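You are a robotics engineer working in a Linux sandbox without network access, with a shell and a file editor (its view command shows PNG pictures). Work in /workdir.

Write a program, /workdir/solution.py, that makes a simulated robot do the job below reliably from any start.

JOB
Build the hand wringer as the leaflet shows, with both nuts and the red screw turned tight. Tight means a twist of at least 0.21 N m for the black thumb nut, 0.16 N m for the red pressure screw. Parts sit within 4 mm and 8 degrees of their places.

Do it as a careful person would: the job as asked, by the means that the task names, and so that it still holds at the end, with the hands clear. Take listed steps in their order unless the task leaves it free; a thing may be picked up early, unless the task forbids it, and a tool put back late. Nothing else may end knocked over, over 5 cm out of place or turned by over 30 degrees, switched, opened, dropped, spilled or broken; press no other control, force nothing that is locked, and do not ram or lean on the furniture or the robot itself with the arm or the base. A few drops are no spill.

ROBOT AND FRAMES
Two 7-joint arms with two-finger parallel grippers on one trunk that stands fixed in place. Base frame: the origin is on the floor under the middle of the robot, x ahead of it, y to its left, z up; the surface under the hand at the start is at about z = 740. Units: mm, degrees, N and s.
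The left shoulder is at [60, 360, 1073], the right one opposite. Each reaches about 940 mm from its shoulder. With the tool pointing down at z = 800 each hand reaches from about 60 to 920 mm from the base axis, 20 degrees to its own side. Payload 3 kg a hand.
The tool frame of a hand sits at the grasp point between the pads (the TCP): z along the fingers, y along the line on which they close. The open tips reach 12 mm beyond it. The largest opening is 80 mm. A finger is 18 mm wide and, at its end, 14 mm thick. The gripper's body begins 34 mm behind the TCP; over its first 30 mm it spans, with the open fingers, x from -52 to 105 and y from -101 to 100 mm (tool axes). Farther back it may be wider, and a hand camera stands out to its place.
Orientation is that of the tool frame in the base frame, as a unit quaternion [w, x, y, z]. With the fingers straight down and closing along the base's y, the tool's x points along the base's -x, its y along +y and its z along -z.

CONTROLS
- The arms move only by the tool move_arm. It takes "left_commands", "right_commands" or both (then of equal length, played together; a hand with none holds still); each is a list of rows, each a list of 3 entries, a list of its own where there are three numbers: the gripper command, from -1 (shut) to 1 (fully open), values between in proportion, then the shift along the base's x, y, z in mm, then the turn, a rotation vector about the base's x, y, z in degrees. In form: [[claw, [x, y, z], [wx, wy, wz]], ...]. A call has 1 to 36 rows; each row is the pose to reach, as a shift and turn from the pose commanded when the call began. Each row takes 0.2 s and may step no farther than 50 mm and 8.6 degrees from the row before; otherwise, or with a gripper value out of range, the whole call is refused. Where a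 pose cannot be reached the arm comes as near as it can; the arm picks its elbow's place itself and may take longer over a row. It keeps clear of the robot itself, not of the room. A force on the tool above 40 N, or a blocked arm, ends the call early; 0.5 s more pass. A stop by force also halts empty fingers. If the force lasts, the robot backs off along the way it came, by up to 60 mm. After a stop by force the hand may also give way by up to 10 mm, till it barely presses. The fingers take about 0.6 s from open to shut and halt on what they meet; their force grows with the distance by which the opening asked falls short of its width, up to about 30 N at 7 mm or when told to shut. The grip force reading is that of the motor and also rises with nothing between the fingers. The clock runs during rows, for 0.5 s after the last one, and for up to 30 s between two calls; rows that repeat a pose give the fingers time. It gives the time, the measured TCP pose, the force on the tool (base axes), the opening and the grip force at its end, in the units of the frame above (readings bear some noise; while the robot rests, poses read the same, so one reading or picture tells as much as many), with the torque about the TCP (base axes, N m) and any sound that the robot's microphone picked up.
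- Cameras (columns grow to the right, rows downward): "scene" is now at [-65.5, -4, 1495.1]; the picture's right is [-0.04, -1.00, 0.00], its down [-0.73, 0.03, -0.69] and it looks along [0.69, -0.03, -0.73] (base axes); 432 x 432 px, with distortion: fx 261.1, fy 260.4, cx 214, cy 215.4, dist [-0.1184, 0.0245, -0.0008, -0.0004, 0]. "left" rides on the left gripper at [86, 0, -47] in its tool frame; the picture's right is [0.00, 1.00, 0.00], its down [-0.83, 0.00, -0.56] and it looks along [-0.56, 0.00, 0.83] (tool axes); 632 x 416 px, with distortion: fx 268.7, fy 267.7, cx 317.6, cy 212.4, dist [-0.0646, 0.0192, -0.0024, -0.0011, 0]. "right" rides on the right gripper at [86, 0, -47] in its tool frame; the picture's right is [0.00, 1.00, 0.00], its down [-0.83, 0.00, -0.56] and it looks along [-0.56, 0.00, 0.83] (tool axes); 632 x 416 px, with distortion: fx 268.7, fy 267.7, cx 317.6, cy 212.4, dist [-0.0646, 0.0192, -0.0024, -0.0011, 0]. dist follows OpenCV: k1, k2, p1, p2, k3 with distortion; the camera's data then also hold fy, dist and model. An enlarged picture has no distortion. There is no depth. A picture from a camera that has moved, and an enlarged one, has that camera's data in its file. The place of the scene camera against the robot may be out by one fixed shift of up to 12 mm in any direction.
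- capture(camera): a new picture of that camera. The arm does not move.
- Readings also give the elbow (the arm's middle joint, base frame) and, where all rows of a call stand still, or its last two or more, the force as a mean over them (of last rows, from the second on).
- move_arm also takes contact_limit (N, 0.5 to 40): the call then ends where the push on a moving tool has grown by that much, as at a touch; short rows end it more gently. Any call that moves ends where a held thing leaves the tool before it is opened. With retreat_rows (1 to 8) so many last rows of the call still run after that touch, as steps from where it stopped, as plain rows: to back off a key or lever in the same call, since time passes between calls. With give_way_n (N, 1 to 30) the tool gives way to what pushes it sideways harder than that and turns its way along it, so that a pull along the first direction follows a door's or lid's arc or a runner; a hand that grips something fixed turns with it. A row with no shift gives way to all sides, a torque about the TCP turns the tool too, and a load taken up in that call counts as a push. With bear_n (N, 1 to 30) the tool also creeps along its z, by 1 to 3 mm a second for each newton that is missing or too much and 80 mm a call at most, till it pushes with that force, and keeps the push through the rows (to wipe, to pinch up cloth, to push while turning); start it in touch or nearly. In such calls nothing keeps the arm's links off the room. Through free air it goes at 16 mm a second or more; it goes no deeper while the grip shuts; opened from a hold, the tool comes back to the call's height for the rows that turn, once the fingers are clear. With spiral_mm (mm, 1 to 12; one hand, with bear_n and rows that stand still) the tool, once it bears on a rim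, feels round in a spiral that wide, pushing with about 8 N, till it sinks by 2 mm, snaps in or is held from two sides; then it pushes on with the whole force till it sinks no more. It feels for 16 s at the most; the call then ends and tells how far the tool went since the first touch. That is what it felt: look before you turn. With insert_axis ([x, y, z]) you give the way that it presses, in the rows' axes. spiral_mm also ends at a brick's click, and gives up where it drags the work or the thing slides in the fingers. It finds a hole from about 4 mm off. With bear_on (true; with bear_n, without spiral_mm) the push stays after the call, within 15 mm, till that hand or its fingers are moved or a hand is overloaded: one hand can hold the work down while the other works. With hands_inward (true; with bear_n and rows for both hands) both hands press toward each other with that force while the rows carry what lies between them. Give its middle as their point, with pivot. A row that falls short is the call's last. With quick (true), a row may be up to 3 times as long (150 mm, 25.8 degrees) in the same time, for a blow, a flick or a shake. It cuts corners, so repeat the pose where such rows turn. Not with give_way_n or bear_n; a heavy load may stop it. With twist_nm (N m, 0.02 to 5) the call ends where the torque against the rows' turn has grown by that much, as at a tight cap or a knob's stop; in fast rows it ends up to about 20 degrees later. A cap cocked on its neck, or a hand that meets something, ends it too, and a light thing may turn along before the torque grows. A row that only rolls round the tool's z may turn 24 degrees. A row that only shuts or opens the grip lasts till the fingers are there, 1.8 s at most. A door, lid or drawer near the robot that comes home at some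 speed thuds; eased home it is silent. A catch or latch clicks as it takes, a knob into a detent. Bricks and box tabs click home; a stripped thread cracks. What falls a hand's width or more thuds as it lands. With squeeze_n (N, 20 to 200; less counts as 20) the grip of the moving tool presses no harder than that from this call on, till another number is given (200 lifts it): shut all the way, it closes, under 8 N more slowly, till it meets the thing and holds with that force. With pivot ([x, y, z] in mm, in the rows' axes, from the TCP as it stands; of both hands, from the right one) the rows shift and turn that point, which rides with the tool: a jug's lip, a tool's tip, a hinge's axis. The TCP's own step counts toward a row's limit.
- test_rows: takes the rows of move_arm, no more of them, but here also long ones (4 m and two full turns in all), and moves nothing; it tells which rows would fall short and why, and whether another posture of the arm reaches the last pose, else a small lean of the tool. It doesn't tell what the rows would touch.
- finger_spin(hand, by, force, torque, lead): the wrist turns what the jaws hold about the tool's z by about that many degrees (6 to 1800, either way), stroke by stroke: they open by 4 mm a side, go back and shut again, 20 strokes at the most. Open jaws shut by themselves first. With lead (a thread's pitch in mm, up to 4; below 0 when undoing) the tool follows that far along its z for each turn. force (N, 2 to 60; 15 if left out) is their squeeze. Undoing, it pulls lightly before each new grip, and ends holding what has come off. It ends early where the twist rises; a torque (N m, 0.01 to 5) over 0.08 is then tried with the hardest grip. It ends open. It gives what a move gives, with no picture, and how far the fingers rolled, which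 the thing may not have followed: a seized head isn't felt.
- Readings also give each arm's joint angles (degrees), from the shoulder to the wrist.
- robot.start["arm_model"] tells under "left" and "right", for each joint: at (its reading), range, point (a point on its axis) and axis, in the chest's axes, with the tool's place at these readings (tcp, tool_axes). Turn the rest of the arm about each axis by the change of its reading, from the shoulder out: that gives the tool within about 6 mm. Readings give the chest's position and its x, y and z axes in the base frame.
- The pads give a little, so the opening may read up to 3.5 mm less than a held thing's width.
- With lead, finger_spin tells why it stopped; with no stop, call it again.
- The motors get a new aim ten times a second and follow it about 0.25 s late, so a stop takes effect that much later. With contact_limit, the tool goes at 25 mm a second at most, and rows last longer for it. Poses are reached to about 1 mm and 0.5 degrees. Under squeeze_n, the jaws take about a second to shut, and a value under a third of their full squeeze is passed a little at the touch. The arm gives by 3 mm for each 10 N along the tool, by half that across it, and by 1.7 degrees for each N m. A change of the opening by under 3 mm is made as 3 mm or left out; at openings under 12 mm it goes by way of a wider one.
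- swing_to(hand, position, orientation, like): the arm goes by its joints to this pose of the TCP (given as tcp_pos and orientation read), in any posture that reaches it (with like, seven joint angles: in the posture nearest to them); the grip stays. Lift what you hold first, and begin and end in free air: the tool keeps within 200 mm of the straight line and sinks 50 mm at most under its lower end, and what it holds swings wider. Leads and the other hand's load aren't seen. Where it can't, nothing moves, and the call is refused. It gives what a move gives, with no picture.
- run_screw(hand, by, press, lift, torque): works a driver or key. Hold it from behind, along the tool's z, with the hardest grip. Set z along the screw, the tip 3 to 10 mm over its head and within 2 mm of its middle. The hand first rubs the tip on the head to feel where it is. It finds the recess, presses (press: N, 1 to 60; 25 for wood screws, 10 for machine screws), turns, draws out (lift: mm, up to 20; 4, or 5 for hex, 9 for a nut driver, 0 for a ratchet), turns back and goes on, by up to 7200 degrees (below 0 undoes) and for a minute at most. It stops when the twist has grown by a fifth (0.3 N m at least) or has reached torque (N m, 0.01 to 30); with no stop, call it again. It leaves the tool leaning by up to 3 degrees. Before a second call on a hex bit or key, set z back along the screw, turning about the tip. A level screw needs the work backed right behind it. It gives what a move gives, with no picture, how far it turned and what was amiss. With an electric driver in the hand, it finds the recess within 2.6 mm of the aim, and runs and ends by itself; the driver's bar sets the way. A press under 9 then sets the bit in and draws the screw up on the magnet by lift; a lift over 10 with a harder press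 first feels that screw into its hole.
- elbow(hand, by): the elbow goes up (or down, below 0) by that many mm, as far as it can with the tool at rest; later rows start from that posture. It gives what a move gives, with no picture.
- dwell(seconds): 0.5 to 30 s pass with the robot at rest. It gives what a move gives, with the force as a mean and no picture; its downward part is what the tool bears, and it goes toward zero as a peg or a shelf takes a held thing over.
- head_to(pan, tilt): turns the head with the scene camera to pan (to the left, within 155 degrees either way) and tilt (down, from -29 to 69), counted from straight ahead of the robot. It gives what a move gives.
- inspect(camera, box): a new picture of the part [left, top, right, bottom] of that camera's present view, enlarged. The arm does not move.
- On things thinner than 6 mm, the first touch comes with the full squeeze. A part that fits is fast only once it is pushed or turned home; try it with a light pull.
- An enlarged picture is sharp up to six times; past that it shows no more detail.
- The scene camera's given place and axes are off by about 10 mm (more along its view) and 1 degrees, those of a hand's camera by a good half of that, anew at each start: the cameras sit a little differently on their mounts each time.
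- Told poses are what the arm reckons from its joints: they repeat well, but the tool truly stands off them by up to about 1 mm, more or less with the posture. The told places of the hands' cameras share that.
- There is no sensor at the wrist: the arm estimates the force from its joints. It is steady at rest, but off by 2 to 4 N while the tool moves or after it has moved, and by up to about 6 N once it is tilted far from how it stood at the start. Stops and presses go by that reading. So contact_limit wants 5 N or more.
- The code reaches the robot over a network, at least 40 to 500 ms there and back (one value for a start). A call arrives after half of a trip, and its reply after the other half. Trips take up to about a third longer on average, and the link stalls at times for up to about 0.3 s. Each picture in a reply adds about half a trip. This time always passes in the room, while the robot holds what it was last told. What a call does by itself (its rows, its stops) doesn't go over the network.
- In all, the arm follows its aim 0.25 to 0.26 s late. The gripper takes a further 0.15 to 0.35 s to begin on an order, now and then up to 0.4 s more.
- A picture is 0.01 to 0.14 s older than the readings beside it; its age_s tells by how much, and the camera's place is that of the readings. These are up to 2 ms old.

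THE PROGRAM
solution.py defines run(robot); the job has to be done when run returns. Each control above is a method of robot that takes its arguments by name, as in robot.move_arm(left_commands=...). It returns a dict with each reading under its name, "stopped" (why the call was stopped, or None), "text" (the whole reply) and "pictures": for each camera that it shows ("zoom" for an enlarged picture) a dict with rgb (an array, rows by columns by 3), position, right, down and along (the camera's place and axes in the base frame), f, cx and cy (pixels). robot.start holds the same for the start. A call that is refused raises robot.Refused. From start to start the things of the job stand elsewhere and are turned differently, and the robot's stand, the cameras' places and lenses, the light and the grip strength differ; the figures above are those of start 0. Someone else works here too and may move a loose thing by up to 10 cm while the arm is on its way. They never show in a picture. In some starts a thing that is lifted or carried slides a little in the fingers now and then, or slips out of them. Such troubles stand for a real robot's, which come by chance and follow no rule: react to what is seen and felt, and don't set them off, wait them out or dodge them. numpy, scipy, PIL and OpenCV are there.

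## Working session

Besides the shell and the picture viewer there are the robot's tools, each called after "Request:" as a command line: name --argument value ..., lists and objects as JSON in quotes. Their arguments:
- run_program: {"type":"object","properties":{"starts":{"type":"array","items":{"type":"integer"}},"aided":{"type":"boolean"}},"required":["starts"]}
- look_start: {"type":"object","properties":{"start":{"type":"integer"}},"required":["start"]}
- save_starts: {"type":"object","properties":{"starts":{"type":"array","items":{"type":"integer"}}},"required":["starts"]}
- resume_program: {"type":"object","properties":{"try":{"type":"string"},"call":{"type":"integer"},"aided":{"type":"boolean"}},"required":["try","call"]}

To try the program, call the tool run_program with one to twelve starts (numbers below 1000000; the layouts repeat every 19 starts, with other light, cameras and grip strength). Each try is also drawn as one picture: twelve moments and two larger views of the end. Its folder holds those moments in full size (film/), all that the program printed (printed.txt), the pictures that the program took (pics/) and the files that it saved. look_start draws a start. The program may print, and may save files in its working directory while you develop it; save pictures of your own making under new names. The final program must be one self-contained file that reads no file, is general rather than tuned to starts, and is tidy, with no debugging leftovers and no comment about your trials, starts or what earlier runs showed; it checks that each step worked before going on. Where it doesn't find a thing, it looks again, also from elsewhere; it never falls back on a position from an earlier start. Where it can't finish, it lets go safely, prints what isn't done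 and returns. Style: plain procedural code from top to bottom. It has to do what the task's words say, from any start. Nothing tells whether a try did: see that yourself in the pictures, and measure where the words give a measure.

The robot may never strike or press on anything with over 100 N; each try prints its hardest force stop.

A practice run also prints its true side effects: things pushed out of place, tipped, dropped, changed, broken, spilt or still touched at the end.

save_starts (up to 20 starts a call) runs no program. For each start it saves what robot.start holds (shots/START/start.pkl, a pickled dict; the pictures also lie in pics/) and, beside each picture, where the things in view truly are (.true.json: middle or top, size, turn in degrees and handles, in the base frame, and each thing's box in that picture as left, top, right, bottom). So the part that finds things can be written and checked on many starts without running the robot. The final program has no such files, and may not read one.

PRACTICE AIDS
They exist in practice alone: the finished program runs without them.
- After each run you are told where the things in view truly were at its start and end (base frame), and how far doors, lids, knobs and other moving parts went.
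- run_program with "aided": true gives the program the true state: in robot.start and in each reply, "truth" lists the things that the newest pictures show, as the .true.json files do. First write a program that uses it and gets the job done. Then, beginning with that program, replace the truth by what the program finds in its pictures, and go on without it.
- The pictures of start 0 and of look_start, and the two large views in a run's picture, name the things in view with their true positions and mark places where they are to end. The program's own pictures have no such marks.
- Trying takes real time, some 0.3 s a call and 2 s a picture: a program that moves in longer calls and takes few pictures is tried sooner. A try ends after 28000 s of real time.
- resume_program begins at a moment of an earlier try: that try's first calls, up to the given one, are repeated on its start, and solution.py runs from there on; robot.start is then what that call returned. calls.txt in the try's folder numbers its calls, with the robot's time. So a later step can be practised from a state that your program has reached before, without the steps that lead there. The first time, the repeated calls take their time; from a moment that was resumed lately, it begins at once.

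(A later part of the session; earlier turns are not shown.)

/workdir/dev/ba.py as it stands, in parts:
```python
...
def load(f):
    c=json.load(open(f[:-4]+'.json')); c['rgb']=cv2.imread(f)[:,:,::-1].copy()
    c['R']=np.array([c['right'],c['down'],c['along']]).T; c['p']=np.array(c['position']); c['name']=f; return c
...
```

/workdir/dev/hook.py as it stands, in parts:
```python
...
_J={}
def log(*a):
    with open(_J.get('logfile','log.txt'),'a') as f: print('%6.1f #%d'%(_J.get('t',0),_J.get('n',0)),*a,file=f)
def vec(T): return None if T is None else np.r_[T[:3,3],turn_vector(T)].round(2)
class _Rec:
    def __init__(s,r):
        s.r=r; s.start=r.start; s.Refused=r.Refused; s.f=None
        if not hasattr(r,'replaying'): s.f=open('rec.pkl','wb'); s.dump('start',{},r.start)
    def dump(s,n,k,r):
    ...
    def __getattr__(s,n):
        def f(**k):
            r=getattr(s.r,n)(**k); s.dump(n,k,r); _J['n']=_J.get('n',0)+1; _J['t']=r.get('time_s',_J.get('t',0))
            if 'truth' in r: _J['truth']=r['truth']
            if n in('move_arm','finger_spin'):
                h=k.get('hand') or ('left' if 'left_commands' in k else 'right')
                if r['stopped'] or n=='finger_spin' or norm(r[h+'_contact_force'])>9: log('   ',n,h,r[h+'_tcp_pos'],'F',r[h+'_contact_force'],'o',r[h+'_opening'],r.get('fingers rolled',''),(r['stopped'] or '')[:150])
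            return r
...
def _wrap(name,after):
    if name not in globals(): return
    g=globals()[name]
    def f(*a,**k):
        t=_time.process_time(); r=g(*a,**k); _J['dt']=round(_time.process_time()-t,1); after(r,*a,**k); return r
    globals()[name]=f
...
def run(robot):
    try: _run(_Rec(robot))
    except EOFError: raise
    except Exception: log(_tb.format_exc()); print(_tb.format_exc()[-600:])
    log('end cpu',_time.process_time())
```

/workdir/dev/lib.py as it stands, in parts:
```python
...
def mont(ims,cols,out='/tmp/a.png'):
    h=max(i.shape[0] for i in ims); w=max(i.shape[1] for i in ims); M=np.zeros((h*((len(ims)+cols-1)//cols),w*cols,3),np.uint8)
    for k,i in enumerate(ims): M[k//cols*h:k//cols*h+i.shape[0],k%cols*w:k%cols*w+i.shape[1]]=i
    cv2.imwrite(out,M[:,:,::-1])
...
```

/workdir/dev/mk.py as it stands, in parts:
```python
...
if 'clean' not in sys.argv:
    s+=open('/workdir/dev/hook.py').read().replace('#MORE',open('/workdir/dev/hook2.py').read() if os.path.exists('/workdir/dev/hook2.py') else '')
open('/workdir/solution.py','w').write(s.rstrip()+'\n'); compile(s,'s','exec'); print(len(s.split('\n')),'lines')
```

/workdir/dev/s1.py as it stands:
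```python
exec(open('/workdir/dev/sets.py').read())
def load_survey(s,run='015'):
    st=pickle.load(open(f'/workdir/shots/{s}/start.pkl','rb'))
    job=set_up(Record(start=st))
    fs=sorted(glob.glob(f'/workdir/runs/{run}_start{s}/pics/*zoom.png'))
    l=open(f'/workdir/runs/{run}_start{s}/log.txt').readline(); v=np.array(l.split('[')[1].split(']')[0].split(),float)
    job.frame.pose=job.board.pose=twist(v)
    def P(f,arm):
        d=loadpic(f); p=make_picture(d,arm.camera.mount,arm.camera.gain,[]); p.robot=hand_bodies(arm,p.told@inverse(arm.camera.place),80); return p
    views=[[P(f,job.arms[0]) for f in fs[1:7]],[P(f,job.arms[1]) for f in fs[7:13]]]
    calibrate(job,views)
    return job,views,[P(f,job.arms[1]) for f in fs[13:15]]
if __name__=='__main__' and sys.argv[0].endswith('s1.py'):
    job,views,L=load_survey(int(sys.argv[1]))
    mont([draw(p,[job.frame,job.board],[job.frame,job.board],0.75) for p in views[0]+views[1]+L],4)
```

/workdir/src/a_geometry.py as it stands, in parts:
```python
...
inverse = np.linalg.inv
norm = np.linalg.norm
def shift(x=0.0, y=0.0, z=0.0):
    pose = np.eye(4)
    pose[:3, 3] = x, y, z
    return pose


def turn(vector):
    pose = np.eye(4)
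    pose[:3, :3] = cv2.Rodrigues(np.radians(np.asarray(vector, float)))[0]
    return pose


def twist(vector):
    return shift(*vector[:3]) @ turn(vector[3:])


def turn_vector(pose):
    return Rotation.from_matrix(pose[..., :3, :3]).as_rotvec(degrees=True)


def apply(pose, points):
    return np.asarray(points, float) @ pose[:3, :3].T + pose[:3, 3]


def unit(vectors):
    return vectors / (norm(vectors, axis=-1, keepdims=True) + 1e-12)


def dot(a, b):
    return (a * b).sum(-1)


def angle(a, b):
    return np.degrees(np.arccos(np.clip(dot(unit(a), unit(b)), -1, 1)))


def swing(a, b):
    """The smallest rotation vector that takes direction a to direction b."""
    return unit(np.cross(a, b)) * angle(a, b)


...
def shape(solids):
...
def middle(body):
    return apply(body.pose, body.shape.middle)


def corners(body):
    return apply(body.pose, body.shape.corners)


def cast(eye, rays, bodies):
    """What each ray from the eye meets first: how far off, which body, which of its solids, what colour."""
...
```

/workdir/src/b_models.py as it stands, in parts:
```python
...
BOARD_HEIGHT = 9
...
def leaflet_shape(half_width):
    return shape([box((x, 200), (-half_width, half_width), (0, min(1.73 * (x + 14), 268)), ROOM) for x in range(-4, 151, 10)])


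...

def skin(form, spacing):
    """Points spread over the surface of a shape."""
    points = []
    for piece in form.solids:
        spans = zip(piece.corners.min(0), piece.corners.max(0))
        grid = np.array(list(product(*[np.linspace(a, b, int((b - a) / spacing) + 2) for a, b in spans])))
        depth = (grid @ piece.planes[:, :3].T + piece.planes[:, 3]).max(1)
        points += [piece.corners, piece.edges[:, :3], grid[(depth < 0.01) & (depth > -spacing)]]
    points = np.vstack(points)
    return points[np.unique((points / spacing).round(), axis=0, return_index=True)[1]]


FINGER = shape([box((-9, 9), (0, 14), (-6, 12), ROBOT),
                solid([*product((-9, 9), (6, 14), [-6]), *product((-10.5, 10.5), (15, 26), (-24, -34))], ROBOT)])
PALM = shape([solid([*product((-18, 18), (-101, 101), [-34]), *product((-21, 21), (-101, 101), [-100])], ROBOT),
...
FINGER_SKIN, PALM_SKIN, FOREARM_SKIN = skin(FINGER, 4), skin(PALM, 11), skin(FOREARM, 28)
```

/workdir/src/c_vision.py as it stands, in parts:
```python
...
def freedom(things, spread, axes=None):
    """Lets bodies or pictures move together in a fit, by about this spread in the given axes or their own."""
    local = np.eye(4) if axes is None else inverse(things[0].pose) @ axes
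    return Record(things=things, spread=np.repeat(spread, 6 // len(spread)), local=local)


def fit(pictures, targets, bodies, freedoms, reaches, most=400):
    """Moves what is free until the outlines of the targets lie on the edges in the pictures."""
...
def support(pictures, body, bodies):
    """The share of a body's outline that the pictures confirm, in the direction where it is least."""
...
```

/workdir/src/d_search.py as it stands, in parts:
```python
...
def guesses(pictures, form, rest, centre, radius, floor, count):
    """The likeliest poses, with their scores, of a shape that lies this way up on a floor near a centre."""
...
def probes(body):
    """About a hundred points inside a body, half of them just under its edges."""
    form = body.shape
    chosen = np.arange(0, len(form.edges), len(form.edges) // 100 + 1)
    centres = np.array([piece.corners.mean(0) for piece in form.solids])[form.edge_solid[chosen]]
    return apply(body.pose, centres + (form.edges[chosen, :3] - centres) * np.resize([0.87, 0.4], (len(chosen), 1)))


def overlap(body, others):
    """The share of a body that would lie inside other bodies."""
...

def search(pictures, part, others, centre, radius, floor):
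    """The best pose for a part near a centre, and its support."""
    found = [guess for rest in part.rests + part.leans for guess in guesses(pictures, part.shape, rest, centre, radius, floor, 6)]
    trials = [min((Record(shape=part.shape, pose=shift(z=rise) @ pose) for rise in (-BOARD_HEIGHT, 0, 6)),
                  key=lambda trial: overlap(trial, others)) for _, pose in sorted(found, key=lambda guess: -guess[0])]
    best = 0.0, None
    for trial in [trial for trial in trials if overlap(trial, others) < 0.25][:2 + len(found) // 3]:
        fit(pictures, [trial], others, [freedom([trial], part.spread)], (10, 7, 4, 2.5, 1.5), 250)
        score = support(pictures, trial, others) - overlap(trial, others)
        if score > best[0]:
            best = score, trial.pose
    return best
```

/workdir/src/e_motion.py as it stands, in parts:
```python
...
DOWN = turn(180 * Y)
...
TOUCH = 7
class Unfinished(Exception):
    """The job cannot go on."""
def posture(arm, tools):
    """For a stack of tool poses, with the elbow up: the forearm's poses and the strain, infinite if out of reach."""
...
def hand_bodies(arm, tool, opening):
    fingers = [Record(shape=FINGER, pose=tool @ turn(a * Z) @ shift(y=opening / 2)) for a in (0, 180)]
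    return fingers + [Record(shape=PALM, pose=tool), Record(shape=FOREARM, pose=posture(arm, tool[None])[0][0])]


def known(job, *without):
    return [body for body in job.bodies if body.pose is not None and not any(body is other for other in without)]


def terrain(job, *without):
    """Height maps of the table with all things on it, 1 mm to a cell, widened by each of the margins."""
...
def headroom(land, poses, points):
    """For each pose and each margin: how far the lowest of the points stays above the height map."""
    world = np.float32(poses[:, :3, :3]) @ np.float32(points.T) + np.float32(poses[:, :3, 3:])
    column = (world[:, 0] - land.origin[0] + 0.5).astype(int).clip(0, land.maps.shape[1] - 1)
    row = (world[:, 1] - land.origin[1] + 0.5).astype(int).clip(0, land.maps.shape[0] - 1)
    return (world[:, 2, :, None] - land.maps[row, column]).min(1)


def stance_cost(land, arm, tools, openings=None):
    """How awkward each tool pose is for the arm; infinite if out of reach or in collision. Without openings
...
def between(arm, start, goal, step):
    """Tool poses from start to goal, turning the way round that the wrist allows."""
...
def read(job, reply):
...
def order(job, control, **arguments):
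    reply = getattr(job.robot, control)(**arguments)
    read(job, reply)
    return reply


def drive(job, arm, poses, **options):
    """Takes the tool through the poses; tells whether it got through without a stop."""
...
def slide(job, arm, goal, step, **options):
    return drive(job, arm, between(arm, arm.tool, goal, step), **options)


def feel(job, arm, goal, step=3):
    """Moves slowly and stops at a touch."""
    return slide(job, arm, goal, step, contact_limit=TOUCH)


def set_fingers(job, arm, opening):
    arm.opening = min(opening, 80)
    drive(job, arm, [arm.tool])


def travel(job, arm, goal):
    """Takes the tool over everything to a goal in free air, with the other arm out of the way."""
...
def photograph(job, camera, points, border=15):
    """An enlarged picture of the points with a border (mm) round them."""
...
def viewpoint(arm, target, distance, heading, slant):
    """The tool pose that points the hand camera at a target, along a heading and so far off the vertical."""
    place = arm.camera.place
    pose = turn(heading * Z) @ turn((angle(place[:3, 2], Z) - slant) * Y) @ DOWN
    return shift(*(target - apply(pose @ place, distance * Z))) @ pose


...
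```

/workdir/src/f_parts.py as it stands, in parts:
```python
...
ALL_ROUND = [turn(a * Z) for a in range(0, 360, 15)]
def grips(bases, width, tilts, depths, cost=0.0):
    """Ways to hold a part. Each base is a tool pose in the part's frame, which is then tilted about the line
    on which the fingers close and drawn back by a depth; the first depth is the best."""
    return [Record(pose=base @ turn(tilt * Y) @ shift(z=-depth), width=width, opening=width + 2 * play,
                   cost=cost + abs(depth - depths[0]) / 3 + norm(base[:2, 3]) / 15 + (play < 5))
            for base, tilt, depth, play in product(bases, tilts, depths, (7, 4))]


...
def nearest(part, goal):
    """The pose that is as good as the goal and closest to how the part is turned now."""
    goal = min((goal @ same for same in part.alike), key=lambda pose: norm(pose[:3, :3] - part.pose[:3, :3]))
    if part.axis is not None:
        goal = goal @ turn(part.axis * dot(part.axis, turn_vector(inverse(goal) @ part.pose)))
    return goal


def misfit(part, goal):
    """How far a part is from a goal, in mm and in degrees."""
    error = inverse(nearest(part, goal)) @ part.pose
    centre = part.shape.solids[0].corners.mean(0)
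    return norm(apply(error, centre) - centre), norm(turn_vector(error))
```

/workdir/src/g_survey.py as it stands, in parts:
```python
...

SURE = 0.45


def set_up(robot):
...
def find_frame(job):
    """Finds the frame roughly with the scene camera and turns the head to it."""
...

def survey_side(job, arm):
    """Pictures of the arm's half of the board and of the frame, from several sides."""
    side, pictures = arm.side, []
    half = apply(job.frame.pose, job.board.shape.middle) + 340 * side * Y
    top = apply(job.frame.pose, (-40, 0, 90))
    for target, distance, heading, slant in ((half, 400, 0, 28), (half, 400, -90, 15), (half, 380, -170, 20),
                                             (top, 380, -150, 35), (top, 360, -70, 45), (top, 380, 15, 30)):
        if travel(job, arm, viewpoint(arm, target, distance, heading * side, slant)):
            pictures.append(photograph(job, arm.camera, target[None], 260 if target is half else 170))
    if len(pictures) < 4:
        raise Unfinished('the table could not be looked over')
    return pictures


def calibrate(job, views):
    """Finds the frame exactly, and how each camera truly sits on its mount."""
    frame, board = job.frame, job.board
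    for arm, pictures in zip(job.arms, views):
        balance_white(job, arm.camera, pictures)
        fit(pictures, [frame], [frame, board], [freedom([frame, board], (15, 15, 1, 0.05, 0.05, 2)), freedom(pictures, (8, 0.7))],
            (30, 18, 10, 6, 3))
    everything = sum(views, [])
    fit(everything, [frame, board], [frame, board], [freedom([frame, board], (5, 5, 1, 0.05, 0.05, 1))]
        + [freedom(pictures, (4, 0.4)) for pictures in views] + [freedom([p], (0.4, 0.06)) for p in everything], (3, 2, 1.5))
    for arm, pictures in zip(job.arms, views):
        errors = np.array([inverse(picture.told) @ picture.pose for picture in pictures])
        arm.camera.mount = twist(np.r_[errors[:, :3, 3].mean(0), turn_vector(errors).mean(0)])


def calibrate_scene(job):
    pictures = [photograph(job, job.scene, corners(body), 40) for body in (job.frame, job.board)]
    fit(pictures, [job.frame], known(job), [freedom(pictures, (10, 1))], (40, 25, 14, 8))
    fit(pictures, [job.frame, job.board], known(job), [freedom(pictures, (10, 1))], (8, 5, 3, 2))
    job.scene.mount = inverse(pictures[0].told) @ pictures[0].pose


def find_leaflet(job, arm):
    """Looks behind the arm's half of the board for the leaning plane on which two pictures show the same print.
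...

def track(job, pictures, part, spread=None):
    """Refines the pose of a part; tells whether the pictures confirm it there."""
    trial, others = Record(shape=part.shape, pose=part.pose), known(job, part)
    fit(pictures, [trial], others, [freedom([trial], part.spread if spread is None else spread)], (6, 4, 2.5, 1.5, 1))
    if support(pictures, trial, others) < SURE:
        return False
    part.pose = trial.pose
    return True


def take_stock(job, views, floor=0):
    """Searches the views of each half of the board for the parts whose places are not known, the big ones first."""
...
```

```bash
cd /workdir; python3 - <<'EOF'
s=open('src/d_search.py').read()
a=s.index('def search')
s=s[:a]+'''def refine(pictures, part, others, pose, reaches, spread=None):
    """Fits a part from a first guess; gives a score and the pose."""
    trial = Record(shape=part.shape, pose=pose)
    fit(pictures, [trial], others, [freedom([trial], spread or part.spread)], reaches, 300)
    return support(pictures, trial, others) - overlap(trial, others), trial.pose


def best_of(results):
    return max(results, key=lambda result: result[0], default=(0.0, None))


def search(pictures, part, others, centre, radius, floor):
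    """The best score and pose for a part near a centre."""
    found = [guess for rest in part.rests + part.leans for guess in guesses(pictures, part.shape, rest, centre, radius, floor, 6)]
    trials = [min((Record(shape=part.shape, pose=shift(z=rise) @ pose) for rise in (-BOARD_HEIGHT, 0, 6)),
                  key=lambda trial: overlap(trial, others)) for _, pose in sorted(found, key=lambda guess: -guess[0])]
    trials = [trial for trial in trials if overlap(trial, others) < 0.25][:2 + len(found) // 3]
    return best_of(refine(pictures, part, others, trial.pose, (10, 7, 4, 2.5, 1.5)) for trial in trials)


'''
open('src/d_search.py','w').write(s)
s=open('src/g_survey.py').read()
a=s.index('def track')
s=s[:a]+'''def take_stock(job, pictures):
    """Searches both halves of the board for the parts whose places are not known, the big ones first."""
    centres = [apply(job.frame.pose, job.board.shape.middle + 270 * side * Y) for side in (1, -1)]
    for part in 2 * sorted(job.parts, key=lambda part: -np.prod((part.shape.high - part.shape.low)[:2])):
        if part.pose is None:
            score, pose = best_of(search(pictures, part, known(job), centre, 330, job.frame.pose[2, 3]) for centre in centres)
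            part.pose = pose if score > SURE + 0.05 else None


def get_to_know(job):
    for arm in job.arms:
        slide(job, arm, arm.park, 45)
    find_frame(job)
    views = [(survey_board(job, arm), survey_frame(job, arm)) for arm in job.arms]
    calibrate(job, [board + frame for board, frame in views])
    if not find_leaflet(job, job.arms[1]):
        find_leaflet(job, job.arms[0])
    take_stock(job, views[0][0] + views[1][0])
    for arm in job.arms:
        travel(job, arm, arm.park)
    calibrate_scene(job)


'''
a=s.index('def survey_side'); b=s.index('def calibrate(')
s=s[:a]+'''def survey(job, arm, target, radius, views):
    target, pictures = apply(job.frame.pose, target), []
    for distance, heading, slant in views:
        if travel(job, arm, viewpoint(arm, target, distance, heading * arm.side, slant)):
            pictures.append(photograph(job, arm.camera, target[None], radius))
    if len(pictures) < 2:
        raise Unfinished('the table could not be looked over')
    return pictures


def survey_board(job, arm):
    return survey(job, arm, job.board.shape.middle + 340 * arm.side * Y, 260, [(400, 0, 28), (400, -90, 15), (380, -170, 20)])


def survey_frame(job, arm):
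    return survey(job, arm, (-40, 0, 90), 170, [(380, -150, 35), (360, -70, 45), (380, 15, 30)])


'''+s[b:]
open('src/g_survey.py','w').write(s)
EOF
cat > src/h_locate.py <<'EOF'
# ---------------------------------------------------------------- finding a part again

def best_view(job, part, arms, pictures):
    """The arm and the tool pose that show a part best, from another side than the pictures do."""
    land, bodies, points, target = terrain(job), [part] + known(job, part), probes(part)[::3], middle(part)
    near = 170 + norm(part.shape.high - part.shape.low) / 3
    best = np.inf, None, None
    for arm in arms:
        tools = np.array([viewpoint(arm, target, distance, heading * arm.side, slant) for distance, heading, slant
                          in product((near, near + 70), range(-180, 61, 20), (10, 28, 45, 60))])
        costs = stance_cost(land, arm, shift(z=-25) @ tools, np.full(len(tools), 80))
        for tool, cost in zip(tools[np.isfinite(costs)], costs[np.isfinite(costs)]):
            eye = apply(tool, arm.camera.place[:3, 3])
            hidden = (cast(eye, unit(points - eye), bodies + hand_bodies(arm, tool, 80)).owner != 0).mean()
            effort = norm(tool[:3, 3] - arm.tool[:3, 3]) / 500 + norm(turn_vector(tool @ inverse(arm.tool))) / 250
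            repeat = sum(max(0, 60 - angle(target - eye, picture.pose[:3, 2])) for picture in pictures)
            cost = cost / 2 + 8 * hidden + norm(target - eye) / 70 + effort + repeat / 8
            if cost < best[0]:
                best = cost, arm, tool
    return best[1:]


def look_closely(job, part):
    """Looks from two sides, if need be from three, at where a part should be; tells whether it is there."""
    pictures, arms, others = [], job.arms, known(job, part)
    for _ in range(3):
        arm, tool = best_view(job, part, arms, pictures)
        if arm is not None and travel(job, arm, tool):
            pictures.append(photograph(job, arm.camera, corners(part), 25))
            arms = [arm]
        if len(pictures) < 2:
            continue
        score, pose = refine(pictures, part, others, part.pose, NEAR)
        if score < 0.65:
            floor = max(corners(part)[:, 2].min(), job.frame.pose[2, 3])
            score, pose = best_of([(score + 0.03, pose), search(pictures, part, others, middle(part), 30, floor)]
                                  + [refine(pictures, part, others, shift(z=z) @ part.pose, NEAR) for z in range(8, part.drop + 9, 8)])
        if score > SURE + 0.1 * (len(pictures) < 3):
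            part.pose = pose
            if angle(pose[:3, 2], Z) < 6 and part.shape.high[1] < 50:
                part.pose = turn_about(middle(part), swing(pose[:3, 2], Z)) @ pose
            return True
    return False


def look_everywhere(job, part):
    """Goes over the table again, and then over the frame if the part is still missing."""
    pictures = [picture for arm in job.arms for picture in survey_board(job, arm)]
    for loose in job.parts:
        if loose.seat is None and loose.pose is not None:
            score, pose = refine(pictures, loose, known(job, loose), loose.pose, NEAR)
            loose.pose = pose if score > SURE else None
    take_stock(job, pictures)
    if part.pose is None:
        pictures = [picture for arm in job.arms for picture in survey_frame(job, arm)]
        centre = job.frame.pose[:3, 3]
        score, pose = best_of(search(pictures, part, known(job), centre, 160, centre[2] + z) for z in (11, 94, 135, 175, 205))
        part.pose = pose if score > SURE else None


def locate(job, part):
    for _ in range(3):
        if part.pose is None:
            look_everywhere(job, part)
        if part.pose is not None and look_closely(job, part):
            return
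        part.pose = None
    raise Unfinished(f'the {part.name} is nowhere to be seen')


EOF
cat > src/i_plan.py <<'EOF'
# ---------------------------------------------------------------- choosing a grip

def plan(job, part, goals, goal_costs, fingers):
    """The cheapest way to take a part from where it lies to one of the goals, or None.
    fingers: whether their room at the goal has to be checked."""
    land, best = terrain(job, part), None
    picks = np.array([part.pose @ same @ grip.pose for grip in part.grips for same in part.alike])
    openings = np.repeat([grip.opening for grip in part.grips], len(part.alike))
    for arm in job.arms:
        costs = stance_cost(land, arm, picks, openings).reshape(len(part.grips), -1)
        costs += max(0, -arm.side * part.pose[1, 3] - 60) / 100 + np.array([[grip.cost] for grip in part.grips])
        for k in np.argsort(costs.min(1)):
            if costs[k].min() >= (best.cost if best else np.inf):
                break
            grip = part.grips[k]
            tools = goals @ grip.pose
            totals = costs[k].min() + goal_costs(land, arm, tools)
            totals += stance_cost(land, arm, tools, np.full(len(tools), grip.opening) if fingers else None)
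            if totals.min() < (best.cost if best else np.inf):
                best = Record(cost=totals.min(), arm=arm, grip=grip, same=part.alike[costs[k].argmin()], goal=goals[totals.argmin()])
    return best


def spin_cost(land, arm, tools):
    """How awkward a stroke of half a turn is from each tool pose."""
    return np.max([stance_cost(land, arm, tools @ turn(a * Z)) for a in (0, 60, 120, 180)], axis=0)


def plan_seating(job, part, seat):
    goals = np.array([shift(z=part.drop) @ seat @ same for same in part.alike + [turn(a * Y) for a in part.rolls]])

    def goal_costs(land, arm, tools):
        costs = 2.0 * (np.arange(len(tools)) >= len(part.alike))
        if part.pitch:
            same_side = (tools[:, :3, 0] @ -X).clip(0)
            costs += 2 * same_side + 0.4 * spin_cost(land, arm, tools).clip(0, 5)
        return costs

    return plan(job, part, goals, goal_costs, False)


def resting_places(job, part):
    """Poses in which a part can be put down on a free patch of the board, and their costs: upright is cheapest."""
    land, floor = terrain(job, part), job.frame.pose[2, 3]
    room = cv2.distanceTransform(np.uint8(land.maps[..., 0] < floor + 8), cv2.DIST_L2, 3)
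    flat = cv2.distanceTransform(np.uint8(np.abs(land.maps[..., 0] - floor) < 3), cv2.DIST_L2, 3)
    spots = apply(job.frame.pose, list(product(range(-210, 81, 15), range(-400, 401, 20), [0])))
    columns, rows = (spots[:, :2] - land.origin).round().astype(int).T
    merits = room[rows, columns].clip(0, 130) + 4 * flat[rows, columns].clip(0, 45) - np.abs(spots[:, 1]) / 8
    goals, costs, body = [], [], skin(part.shape, 10)
    for side in (1, -1):
        spot = spots[np.argmax(merits - 1000 * (side * spots[:, 1] < 40))]
        for rest, axis, lean, spin in product(part.rests, (X, Y), (0, 12, -12, 22, -22), ALL_ROUND[::2]):
            if (lean == 0 and axis is Y) or (lean != 0 and part.shape.high[1] > 50):
                continue
            pose = spin @ turn(lean * axis) @ rest @ shift(*-part.shape.middle)
            goals.append(shift(*spot) @ pose)
            costs.append(angle(rest[:3, 2], Z) / 6 + abs(lean) / 8)
    goals = np.array(goals)
    sunk = headroom(land, goals, body)
    goals[:, 2, 3] -= sunk[:, 0]
    lowest = (goals[:, 2, :3] @ body.T).min(1) + goals[:, 2, 3]
    return goals, np.where(lowest + sunk[:, 0] - sunk[:, -1] < floor + 8, costs + (lowest - floor) / 2, np.inf)


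def plan_regrip(job, part):
    goals, costs = resting_places(job, part)
    return plan(job, part, goals, lambda *_: costs, True)


def plan_spin(job, part):
    """How to take a threaded part from straight above."""
    land = terrain(job, part)
    grip = min(part.grips, key=lambda grip: grip.cost + angle(grip.pose[:3, 2], -Z))
    tools = part.pose @ np.array(part.alike) @ grip.pose
    costs = np.array([spin_cost(land, arm, tools) + norm(arm.tool[:3, 3] - part.pose[:3, 3]) / 500 for arm in job.arms])
    side, k = np.unravel_index(costs.argmin(), costs.shape)
    return Record(arm=job.arms[side], grip=grip, same=part.alike[k]) if np.isfinite(costs.min()) else None


EOF
cat > src/j_handle.py <<'EOF'
# ---------------------------------------------------------------- handling a part

HOVER = 55
NUDGES = [(0, 0), (0, 0), (0.8, 0), (-0.8, 0), (0, 0.8), (0, -0.8), (0, 0)]


def above(tool):
    """The pose from which the tool comes down with the fingers passing on both sides of a part."""
    return shift(*HOVER * unit(Z - tool[:3, 1] * tool[2, 1])) @ tool


def let_go(job, arm, opening):
    arm.held = None
    set_fingers(job, arm, opening)
    slide(job, arm, above(arm.tool), 9)
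    arm.opening = 80


def grasp(job, part, move):
    """Checks from just above that the part is still there, comes down and closes; tells whether it is held."""
    arm, grip = move.arm, move.grip
    part.pose = part.pose @ move.same
    arm.opening = min(grip.opening, 80)
    if travel(job, arm, above(part.pose @ grip.pose)):
        picture = photograph(job, arm.camera, corners(part), 12)
        trial = Record(shape=part.shape, pose=part.pose)
        fit([picture], [trial], known(job, part), [freedom([trial], (3, 3, 0.02, 0.01, 0.01, 2), shift(*middle(part)))], NEAR)
        if support([picture], trial, known(job, part)) > SURE - 0.1 and norm(middle(trial) - middle(part)) < 5:
            part.pose = trial.pose
            tool = part.pose @ grip.pose
            if feel(job, arm, tool, via=[above(tool)]) or norm(arm.tool[:3, 3] - tool[:3, 3]) < 3:
                set_fingers(job, arm, 0)
                if abs(arm.gap - grip.width) < 4:
                    arm.held, arm.hold, arm.width = part, inverse(grip.pose), arm.gap
                    return True
            else:
                part.pose = None
            let_go(job, arm, grip.opening)
    arm.opening = 80
    return False


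def holding(arm):
    return arm.gap > arm.width - 7


def measure(job, arm, host):
    """Finds how the held part sits against its host, with the hand's and the head's camera; tells whether it could."""
    part, pose = arm.held, arm.held.pose
    others = known(job, part)
    region = np.vstack([corners(part), corners(part) - 14 * Z])
    pictures = [photograph(job, arm.camera, region, 12), photograph(job, job.scene, region, 25)]
    results = []
    for pivot in (0, 12, -12, 25, -25, 45, -45):
        part.pose = turn_about(arm.tool[:3, 3], pivot * arm.tool[:3, 1]) @ pose
        in_hand = freedom([part], (4, 0.3, 4, 0.1, 5, 0.1), arm.tool)
        fit(pictures, [part], others, [in_hand, freedom([part], np.divide(part.spread, 12))], (9, 6, 4, 2.5))
        results.append((min(support([picture], part, others) for picture in pictures) + 0.1 * (pivot == 0), part.pose))
        if results[-1][0] > 0.55:
            break
    part.pose = best_of(results)[1]
    fit(pictures, [part, host], [part] + others,
        [freedom([part], (2, 0.15, 2, 0.1, 2, 0.1), arm.tool), freedom([part], np.divide(part.spread, 30)),
         freedom([part, pictures[0]], (0.8, 0.1), arm.tool), freedom(pictures[:1], (0.4, 0.1)), freedom(pictures[1:], (1, 0.1))],
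        (3, 2, 1.5, 1, 1))
    if support(pictures, part, others) < SURE - 0.1:
        part.pose = pose
        return False
    arm.hold = inverse(arm.tool) @ part.pose
    return True


def line_up(job, arm, goal, host):
    """Brings the held part to a goal in free air, by sight; tells whether it is still held and seen."""
    part = arm.held
    ends = np.outer((1, -1), Y) * part.shape.high[1]
    for _ in range(3):
        if not (holding(arm) and measure(job, arm, host)):
            return False
        target = nearest(part, goal)
        if np.abs((apply(target, ends) - apply(part.pose, ends)) * (1, 1, 0.25)).max() < 0.4:
            break
        feel(job, arm, target @ inverse(arm.hold))
    return True


def insert(job, arm, seat, host):
    """Takes the held part down to its seat, stage by stage; tells whether it got there."""
    part = arm.held
    heights = part.stages + [part.drop - 1]
    if not (travel(job, arm, shift(z=heights[0] + 30) @ seat @ inverse(arm.hold)) and holding(arm) and measure(job, arm, host)):
        return False
    last = shift(z=part.drop + 4) @ nearest(part, seat) @ inverse(arm.hold)
    if not np.isfinite(stance_cost(terrain(job, part), arm, last[None])[0]):
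        return False
    feel(job, arm, shift(z=heights[0]) @ nearest(part, seat) @ inverse(arm.hold), 5)
    stage, nudges = 0, list(NUDGES)
    while nudges and line_up(job, arm, shift(*nudges[0], heights[stage]) @ seat, host):
        feel(job, arm, shift(*nudges[0], heights[stage + 1]) @ nearest(part, seat) @ inverse(arm.hold))
        through = misfit(part, shift(z=heights[stage + 1]) @ seat)[0] < 4
        if through and stage + 2 < len(heights):
            stage += 1
            continue
        if through and holding(arm) and measure(job, arm, host):
            ends = np.outer((1, -1), Y) * part.shape.high[1]
            if (apply(part.pose, ends) - apply(nearest(part, seat), ends))[:, 2].max() < part.drop + 3:
                return True
        nudges.pop(0)
        slide(job, arm, shift(z=heights[stage] + nearest(part, seat)[2, 3] - part.pose[2, 3]) @ arm.tool, 5)
    return False


def put_down(job, arm):
    """Sets the held part on a free patch of the board, as upright as the grip allows, and lets go."""
    part = arm.held
    goals, costs = resting_places(job, part)
    for height in (45, -1):
        tools = goals @ inverse(arm.hold)
        totals = costs + stance_cost(terrain(job, part), arm, tools, np.full(len(tools), arm.gap + 8))
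        if height < 0:
            totals = totals.clip(0, 40) + norm(tools - arm.tool, axis=(1, 2)) / 10 + norm(turn_vector(tools @ inverse(arm.tool))) / 8
        tool = shift(z=height) @ tools[totals.argmin()]
        if height < 0:
            feel(job, arm, tool, via=between(arm, arm.tool, shift(z=25) @ tool, 5))
        elif travel(job, arm, tool) and holding(arm):
            measure(job, arm, job.board)
        elif holding(arm):
            raise Unfinished(f'there is no room to put the {part.name} down')
        else:
            break
    lost = not holding(arm)
    let_go(job, arm, arm.width + 14)
    if lost:
        part.pose = None


def tighten(job, arm):
    """Spins the held part down its thread and lets go; tells whether the twist rose to its torque."""
    part, arm.held = arm.held, None
    start, rolled, stopped = arm.tool[2, 3], 0, None
    while stopped is None and rolled < 360 * (part.drop + 3) / part.pitch:
        reply = order(job, 'finger_spin', hand=arm.name, by=720, lead=part.pitch, torque=part.torque)
        rolled, stopped = rolled + max(reply['fingers rolled'], 360), reply['stopped']
    part.pose = shift(z=arm.tool[2, 3] - start) @ part.pose
    let_go(job, arm, arm.width + 16)
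    return stopped is not None and 'torque asked' in stopped


def coaxial(job, arm):
    """Whether the held part can be spun just as it is held."""
    off_axis = norm(inverse(arm.hold)[:2, 3])
    return (angle(arm.tool[:3, 2], -Z) < 3 and off_axis < 1.5
            and np.isfinite(spin_cost(terrain(job, arm.held), arm, arm.tool[None])[0]))


def install(job, part, seat):
    """Works on one part until it is seen in its seat and, if it has a thread, has been felt tight."""
    host = next((other for other in job.parts if other.name == part.host), job.frame)
    goal = host.pose @ (seat if host is job.frame else inverse(host.seat) @ seat)
    tight = not part.pitch
    for _ in range(9):
        locate(job, part)
        off, turned = misfit(part, goal)
        if off < 3.3 and turned < 6 and tight:
            part.seat = seat
            return
        off_thread, tilt = misfit(part, shift(z=part.drop / 2) @ goal)
        if part.pitch and off_thread < part.drop / 2 + 4 and tilt < 15:
            part.pose = turn_about(middle(part), swing(part.pose[:3, 2], Z)) @ part.pose
            move = plan_spin(job, part)
            tight = move is not None and grasp(job, part, move) and tighten(job, move.arm)
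            continue
        direct = plan_seating(job, part, goal)
        move = direct or plan_regrip(job, part)
        if move is None:
            raise Unfinished(f'the {part.name} cannot be gripped where it lies')
        arm = move.arm
        if not grasp(job, part, move):
            continue
        if direct and off < 3.3:
            feel(job, arm, shift(z=-part.drop) @ move.goal @ inverse(arm.hold))
            let_go(job, arm, arm.width + part.release)
            continue
        slide(job, arm, above(arm.tool), 9)
        if direct and holding(arm) and insert(job, arm, shift(z=-part.drop) @ move.goal, host):
            if part.pitch and coaxial(job, arm):
                tight = tighten(job, arm)
            else:
                let_go(job, arm, arm.width + part.release)
                part.pose = part.pose if part.pitch else nearest(part, goal)
        elif holding(arm):
            put_down(job, arm)
        else:
            let_go(job, arm, arm.width)
            part.pose = None
    raise Unfinished(f'the {part.name} would not go into its place')


def run(robot):
    job = set_up(robot)
    try:
        get_to_know(job)
        for sort in job.kit:
            for seat in sort.seats:
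                spare = [part for part in job.parts if part.name == sort.name and part.seat is None]
                install(job, min(spare, key=lambda part: np.inf if part.pose is None else -part.pose[2, 2]), seat)
    except (Unfinished, robot.Refused) as trouble:
        print('Stopped:', trouble)
    for arm in job.arms:
        if arm.held is not None:
            put_down(job, arm)
    for arm in job.arms:
        travel(job, arm, arm.park)
    missing = [part.name for part in job.parts if part.grips and part.seat is None]
    print('Not done: ' + ', '.join(missing) if missing else 'The wringer is built.')
EOF
python3 - <<'EOF'
def sub(f,a,b):
    s=open(f).read(); assert a in s,(f,a); open(f,'w').write(s.replace(a,b,1))
sub('/workdir/src/a_geometry.py','def twist(vector):','''def turn_about(point, vector):
    return shift(*point) @ turn(vector) @ shift(*-point)


def twist(vector):''')
sub('/workdir/src/g_survey.py','SURE = 0.45\n','SURE = 0.45\nNEAR = (6, 4, 2.5, 1.5, 1)\n')
sub('/workdir/src/e_motion.py','''def feel(job, arm, goal, step=3):
    """Moves slowly and stops at a touch."""
    return slide(job, arm, goal, step, contact_limit=TOUCH)''','''def feel(job, arm, goal, step=3, via=()):
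    """Moves slowly and stops at a touch; tells whether it got there."""
    poses = [arm.tool, *via]
    return drive(job, arm, poses[1:] + between(arm, poses[-1], goal, step), contact_limit=TOUCH)''')
s=open('/workdir/dev/hook.py').read()
s=s.replace("s.f=open('rec.pkl','wb')","s.f=_J['rec']=_io.BytesIO()")
s=s.replace("    log('end cpu',_time.process_time())","    log('end cpu',_time.process_time())\n    if 'rec' in _J:\n        with open('rec.pkl','wb') as f: f.write(_J['rec'].getvalue())")
open('/workdir/dev/hook.py','w').write(s)
EOF
cat > dev/hook2.py <<'EOF'
_wrap('support',lambda r,*a:_J.update(sup=round(float(r),2)))
_wrap('find_leaflet',lambda r,job,arm:log('leaflet',r,rel(job.leaflet.pose)))
_wrap('take_stock',lambda r,job,p:log('stock',_J['dt'],[(p.name[:9],None if p.pose is None else rel(p.pose)[:3].round().tolist()) for p in job.parts if p.seat is None]))
_wrap('look_closely',lambda r,job,part:log('look',part.name,r,rel(part.pose),_J['sup'],_J['dt']))
_wrap('plan',lambda r,job,part,*a:log('plan',part.name,*((None,) if r is None else (r.arm.name,round(r.cost,1),'w',r.grip.width,r.grip.opening,'pick',rel(part.pose@r.same@r.grip.pose@DOWN),'put',rel(r.goal@r.grip.pose@DOWN))),_J['dt']))
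_wrap('grasp',lambda r,job,part,m:log('grasp',r,m.arm.gap,rel(part.pose),_J['sup']))
_wrap('measure',lambda r,job,arm,h:log('  measure',r,rel(arm.held.pose),'tool in part',vec(inverse(arm.hold)@DOWN).round(1),_J['sup'],_J['dt']))
_wrap('insert',lambda r,job,arm,*a:log('insert',r,arm.gap))
_wrap('put_down',lambda r,*a:log('put down'))
_wrap('tighten',lambda r,*a:log('tighten',r))
_wrap('install',lambda r,job,part,seat:log('DONE',part.name,np.round(misfit(part,job.frame.pose@seat),1)))
EOF
python3 dev/mk.py
cat > dev/p1.py <<'EOF'
exec(open('/workdir/dev/s1.py').read())
def rel(T): return vec(inverse(job.frame.pose)@T@DOWN).round().astype(int).tolist()
for s in map(int,sys.argv[1:]):
    job=set_up(Record(start=pickle.load(open(f'/workdir/shots/{s}/start.pkl','rb'))))
    for b,p in zip(job.bodies,pickle.load(open(f'/tmp/poses{s}.pkl','rb'))): b.pose=p
    job.leaflet.shape=leaflet_shape(235)
    job.parts[1].pose=job.frame.pose@shift(-150,15,21)@turn(78*Y)
    for sort in job.kit:
        for seat in sort.seats:
            part=min([p for p in job.parts if p.name==sort.name and p.seat is None],key=lambda p:-p.pose[2,2]); goal=job.frame.pose@seat
            if angle(part.pose[:3,2],Z)<11 and part.shape.high[1]<50: part.pose=turn_about(middle(part),swing(part.pose[:3,2],Z))@part.pose
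            t=time.time(); d=plan_seating(job,part,goal); m=d or plan_regrip(job,part)
            if len(sys.argv)==2 or not d or m.cost>6:
              print(s,part.name,'direct' if d else 'RELAY',*([None] if m is None else [m.arm.name,round(m.cost,1),m.grip.opening,rel(part.pose@m.same@m.grip.pose),rel(m.goal@m.grip.pose)]),round(time.time()-t,1))
            part.pose=goal; part.seat=seat
EOF
python3 dev/p1.py 0
```

```text
1382 lines
0 drip gutter direct right 1.5 70 [-90, -432, 22, 0, 14, 0] [0, -1, 31, -9, 9, 90] 0.2
0 crank roller direct right 3.7 56 [-150, 15, 24, 5, 5, 90] [0, 0, 81, 6, 6, 90] 0.2
0 apron board direct left 2.6 63.7 [-95, 396, 21, 0, 12, 0] [62, -1, 99, 9, 9, -90] 0.2
0 apron board direct left 3.7 63.7 [-94, 314, 22, 0, 12, 0] [-62, -1, 99, 9, 9, -90] 0.2
0 plain roller direct right 4.3 56 [-120, 225, 25, 0, 0, -180] [0, 30, 123, 0, 0, 90] 0.2
0 bearing block direct left 4.3 27.4 [85, 338, 22, 0, 0, 0] [0, -127, 169, 0, 0, 180] 0.2
0 bearing block direct left 4.2 27.4 [88, 415, 20, 0, 0, -43] [0, 127, 169, 0, 0, 0] 0.2
0 red spring direct left 2.5 35.5 [86, 278, 22, 2, 8, -30] [1, -128, 170, 2, 8, -30] 0.4
0 red spring direct left 6.4 35.5 [84, 222, 21, 16, 7, -130] [2, 126, 170, 2, 14, -15] 0.5
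0 pressure beam direct right 1.8 56 [-91, -258, 16, 0, 12, 0] [0, 0, 181, -9, 9, 90] 0.2
0 top bar direct right 1.3 73 [-91, -340, 18, 0, 12, 0] [0, -1, 208, -9, 9, 90] 0.2
0 thumb nut direct right 4.1 41.5 [89, -244, 16, 7, 19, -42] [20, 125, 234, 24, 10, -133] 0.4
0 thumb nut direct right 1.5 41.5 [85, -338, 16, 0, 0, -61] [-22, -127, 234, 0, 0, 105] 0.4
0 pressure screw direct right 0.3 53 [80, -432, 59, 0, 0, 44] [0, 0, 249, 0, 0, 120] 0.3
```

```bash
cd /workdir; python3 - <<'EOF'
s=open('src/b_models.py').read()
a=s.index('def skin'); b=s.index('FINGER = ')
s=s[:a]+'''def skin(form, spacing):
    """Points spread over the surface of a shape, closer together along its sharp edges."""
    sharp = form.edges[dot(form.edges[:, 6:9], form.edges[:, 9:12]) < 0.5, :3]
    points = [form.corners, form.edges[:, :3]]
    for piece in form.solids:
        spans = zip(piece.corners.min(0), piece.corners.max(0))
        grid = np.array(list(product(*[np.linspace(a, b, int((b - a) / spacing) + 2) for a, b in spans])))
        depth = (grid @ piece.planes[:, :3].T + piece.planes[:, 3]).max(1)
        points.append(grid[(depth < 0.01) & (depth > -spacing)])
    return np.vstack([some[np.unique((some / size).round(), axis=0, return_index=True)[1]]
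                      for some, size in ((np.vstack(points), spacing), (sharp, spacing / 3))])


'''+s[b:]
open('src/b_models.py','w').write(s)
EOF
python3 dev/p1.py 0 | grep -v "apron\|gutter"; python3 dev/p1.py 1 3 5 6 8 9 10 14 15 16 18
```

```text
0 crank roller direct right 3.7 56 [-150, 15, 24, 5, 5, 90] [0, 0, 81, 6, 6, 90] 0.2
0 plain roller direct right 4.3 56 [-120, 225, 25, 0, 0, -180] [0, 30, 123, 0, 0, 90] 0.3
0 bearing block direct left 5.0 27.4 [86, 338, 22, 0, 7, 0] [1, -127, 169, 0, 7, 0] 0.2
0 bearing block direct left 5.2 27.4 [88, 415, 20, 3, 7, -43] [-1, 127, 169, -12, 0, 180] 0.2
0 red spring direct left 2.6 35.5 [86, 278, 22, 0, 8, 0] [1, -127, 170, 0, 8, 0] 0.6
0 red spring direct left 6.4 35.5 [84, 222, 21, 16, 7, -130] [2, 126, 170, 2, 14, -15] 0.7
0 pressure beam direct right 1.8 56 [-91, -258, 16, 0, 12, 0] [0, 0, 181, -9, 9, 90] 0.2
0 top bar direct right 1.3 73 [-91, -340, 18, 0, 12, 0] [0, -1, 208, -9, 9, 90] 0.2
0 thumb nut direct right 4.1 41.5 [89, -244, 16, 7, 19, -42] [20, 125, 234, 24, 10, -133] 0.6
0 thumb nut direct right 1.5 41.5 [85, -338, 16, 0, 0, -61] [-22, -127, 234, 0, 0, 105] 0.4
0 pressure screw direct right 0.3 53 [80, -432, 59, 0, 0, 44] [0, 0, 249, 0, 0, 120] 0.4
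1 bearing block direct left 6.2 27.4 [138, 442, 15, -11, 22, -88] [-1, 127, 169, -12, 0, 180] 0.2
1 red spring direct left 6.4 35.5 [84, 222, 21, 15, 9, -119] [2, 126, 170, 2, 14, -15] 0.7
1 thumb nut RELAY None 1.2
3 apron board direct left 6.3 57.7 [-95, 396, 18, 0, 12, 0] [62, -1, 96, 9, 9, -90] 0.2
3 red spring direct left 7.9 35.5 [88, 226, 20, -12, 29, 44] [1, -123, 167, -20, 26, 73] 0.5
3 thumb nut RELAY None 0.9
5 red spring direct left 6.3 35.5 [84, 222, 22, 15, 8, -119] [1, -128, 170, 5, 13, -45] 0.6
5 pressure screw RELAY None 0.8
6 red spring direct left 7.1 35.5 [88, 225, 19, -8, 29, 31] [-1, 123, 167, 27, 21, -102] 0.5
6 thumb nut RELAY None 0.9
6 thumb nut direct right 7.9 35.5 [89, -368, 16, -12, 5, 135] [-24, -127, 234, 14, 2, -164] 0.4
6 pressure screw RELAY right 19.1 53 [64, -469, 26, 0, -4, 75] [-205, 183, 29, -19, -11, -119] 1.0
8 apron board direct left 6.5 57.7 [-95, 396, 18, 0, 12, 0] [-62, -1, 96, 9, 9, -90] 0.2
8 red spring direct left 6.8 35.5 [89, 224, 19, -3, 30, 12] [-1, 123, 167, 27, 21, -102] 0.6
8 pressure screw RELAY None 0.8
9 red spring direct left 7.3 35.5 [89, 224, 19, -4, 30, 14] [1, -123, 167, -20, 26, 73] 0.6
9 red spring RELAY left 18.6 35.5 [58, 487, 9, -8, 3, 86] [-193, -101, 19, 3, 10, -30] 1.1
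9 thumb nut RELAY None 1.2
10 apron board direct left 6.3 57.7 [-95, 396, 18, 0, 12, 0] [-62, -1, 96, 9, 9, -90] 0.2
10 red spring direct left 6.7 35.5 [83, 222, 23, 17, 7, -134] [1, -126, 170, -5, 13, 45] 0.6
10 thumb nut RELAY None 1.0
14 apron board RELAY None 0.6
14 bearing block direct left 9.7 21.4 [138, 439, 15, -9, 28, -100] [-1, 127, 169, -12, 0, 180] 0.2
14 red spring direct left 7.1 35.5 [88, 226, 19, -8, 29, 31] [-1, 123, 167, 27, 21, -102] 0.5
14 pressure screw direct right 6.8 53 [73, -550, 14, 3, 9, -33] [2, -2, 248, 69, -29, 120] 0.4
15 apron board RELAY None 0.6
15 red spring direct left 6.3 35.5 [84, 222, 22, 15, 9, -119] [1, -128, 170, 5, 13, -45] 0.6
15 thumb nut RELAY None 1.2
15 pressure screw RELAY None 0.7
16 red spring direct left 7.8 35.5 [89, 224, 19, -4, 30, 16] [1, -123, 167, -20, 26, 73] 0.6
16 pressure screw RELAY None 0.7
18 apron board RELAY None 0.6
18 red spring direct left 6.9 35.5 [89, 225, 18, -4, 30, 15] [-1, 123, 167, 27, 21, -102] 0.5
18 thumb nut RELAY None 0.9
18 pressure screw RELAY None 0.5
```

```bash
cd /workdir; cat > dev/p2.py <<'EOF'
exec(open('/workdir/dev/s1.py').read())
def rel(T): return vec(inverse(job.frame.pose)@T@DOWN).round().astype(int).tolist()
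ims=[]
for arg in sys.argv[1:]:
    s,name=arg.split(':'); s=int(s)
    job=set_up(Record(start=pickle.load(open(f'/workdir/shots/{s}/start.pkl','rb'))))
    for b,p in zip(job.bodies,pickle.load(open(f'/tmp/poses{s}.pkl','rb'))): b.pose=p
    job.leaflet.shape=leaflet_shape(235)
    job.parts[1].pose=job.frame.pose@shift(-150,15,21)@turn(78*Y)
    for sort in job.kit:
        for seat in sort.seats:
            part=min([p for p in job.parts if p.name==sort.name and p.seat is None],key=lambda p:-p.pose[2,2]); goal=job.frame.pose@seat
            if angle(part.pose[:3,2],Z)<11 and part.shape.high[1]<50: part.pose=turn_about(middle(part),swing(part.pose[:3,2],Z))@part.pose
            if name in part.name and plan_seating(job,part,goal) is None:
                land=terrain(job,part); picks=np.array([part.pose@a@g.pose for g in part.grips for a in part.alike]); op=np.repeat([g.opening for g in part.grips],len(part.alike))
                puts=np.array([shift(z=part.drop)@goal@a@g.pose for g in part.grips for a in part.alike])
                print(s,part.name,vec(inverse(job.frame.pose)@part.pose).round(1),vec(job.frame.pose)[:2].round())
                for arm in job.arms:
                  for tag,T in (('pick',picks),('put',puts)):
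                    fa,c=posture(arm,T); r=np.isfinite(c)&(angle(T[:,:3,2],-Z)<72); p=headroom(land,T,PALM_SKIN)[:,1]>3; f=headroom(land,fa,FOREARM_SKIN)[:,-1]>8
                    g=np.all([headroom(land,np.array([t@turn(a*Z)@shift(y=o/2) for t,o in zip(T,op)]),FINGER_SKIN)[:,0]>1 for a in (0,180)],0)
                    print('  ',arm.name,tag,len(T),'reach',r.sum(),'+palm',(r&p).sum(),'+fore',(r&f).sum(),'+fing',(r&g).sum(),'p+g',(r&p&g).sum(),'p+f',(r&p&f).sum(),'all',(r&p&f&g).sum())
                H=terrain(job); m=(middle(part)[:2]-H.origin).astype(int); h=H.maps[m[1]-150:m[1]+150,m[0]-150:m[0]+150,0]-738
                ims.append(cv2.applyColorMap(np.uint8(np.sqrt(h.clip(0,255)/255)*255),cv2.COLORMAP_TURBO)[::-1,:,::-1])
            part.pose=goal; part.seat=seat
mont(ims,5)
EOF
python3 dev/p2.py 1:nut 6:nut 9:nut 18:nut 14:apron 5:screw 6:screw 8:screw 16:screw 18:screw | grep -v "left put\|reach 0 "
```

```text
1 thumb nut [  96.1 -209.8   -0.9    0.     0.     1.2] [515.  -0.]
   left pick 1632 reach 264 +palm 8 +fore 0 +fing 72 p+g 4 p+f 0 all 0
   right pick 1632 reach 682 +palm 18 +fore 192 +fing 196 p+g 12 p+f 0 all 0
   right put 1632 reach 708 +palm 682 +fore 708 +fing 708 p+g 682 p+f 682 all 682
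6 thumb nut [  80.  -257.8   -1.    -0.1    0.     0.6] [615.   1.]
   right pick 1632 reach 624 +palm 136 +fore 236 +fing 108 p+g 48 p+f 20 all 0
   right put 1632 reach 540 +palm 500 +fore 540 +fing 540 p+g 500 p+f 500 all 500
9 thumb nut [  94.1 -204.6   -1.     0.     0.     0.5] [565.  50.]
   left pick 1632 reach 274 +palm 8 +fore 2 +fing 72 p+g 4 p+f 0 all 0
   right pick 1632 reach 636 +palm 142 +fore 212 +fing 206 p+g 70 p+f 36 all 0
   right put 1632 reach 576 +palm 544 +fore 576 +fing 576 p+g 544 p+f 544 all 544
18 thumb nut [  83.  -230.    -0.7   -0.     0.1    0.1] [565.  51.]
   left pick 1632 reach 244 +palm 12 +fore 0 +fing 62 p+g 6 p+f 0 all 0
   right pick 1632 reach 654 +palm 170 +fore 208 +fing 206 p+g 88 p+f 28 all 0
   right put 1632 reach 836 +palm 814 +fore 836 +fing 836 p+g 814 p+f 814 all 814
14 apron board [-95.4 395.8   6.4  -0.1  -0.2  90. ] [615.   0.]
   left pick 120 reach 40 +palm 40 +fore 40 +fing 0 p+g 0 p+f 40 all 0
   right put 120 reach 72 +palm 72 +fore 60 +fing 0 p+g 0 p+f 60 all 0
5 pressure screw [  35.  -489.5   25.5   -7.9   90.9    5.2] [515.   0.]
   right pick 1824 reach 274 +palm 52 +fore 234 +fing 3 p+g 0 p+f 52 all 0
   right put 1824 reach 588 +palm 568 +fore 588 +fing 588 p+g 568 p+f 568 all 568
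6 pressure screw [  50.4 -521.4   16.9  -57.5   72.4   57.5] [615.   1.]
   right pick 1824 reach 236 +palm 20 +fore 236 +fing 44 p+g 12 p+f 20 all 12
   right put 1824 reach 516 +palm 494 +fore 516 +fing 516 p+g 494 p+f 494 all 494
8 pressure screw [  73.8 -518.9   17.8  -71.5   64.1   72.1] [516. 100.]
   right pick 1824 reach 292 +palm 90 +fore 272 +fing 0 p+g 0 p+f 90 all 0
   right put 1824 reach 556 +palm 536 +fore 556 +fing 556 p+g 536 p+f 536 all 536
16 pressure screw [  98.1 -464.6   16.4 -119.4    8.5  127.3] [515.   0.]
   right pick 1824 reach 250 +palm 52 +fore 250 +fing 0 p+g 0 p+f 52 all 0
   right put 1824 reach 588 +palm 568 +fore 588 +fing 588 p+g 568 p+f 568 all 568
18 pressure screw [  42.1 -474.9   22.4  -10.7   91.5   -6.7] [565.  51.]
   right pick 1824 reach 212 +palm 26 +fore 196 +fing 0 p+g 0 p+f 26 all 0
   right put 1824 reach 528 +palm 508 +fore 528 +fing 528 p+g 508 p+f 508 all 508
```

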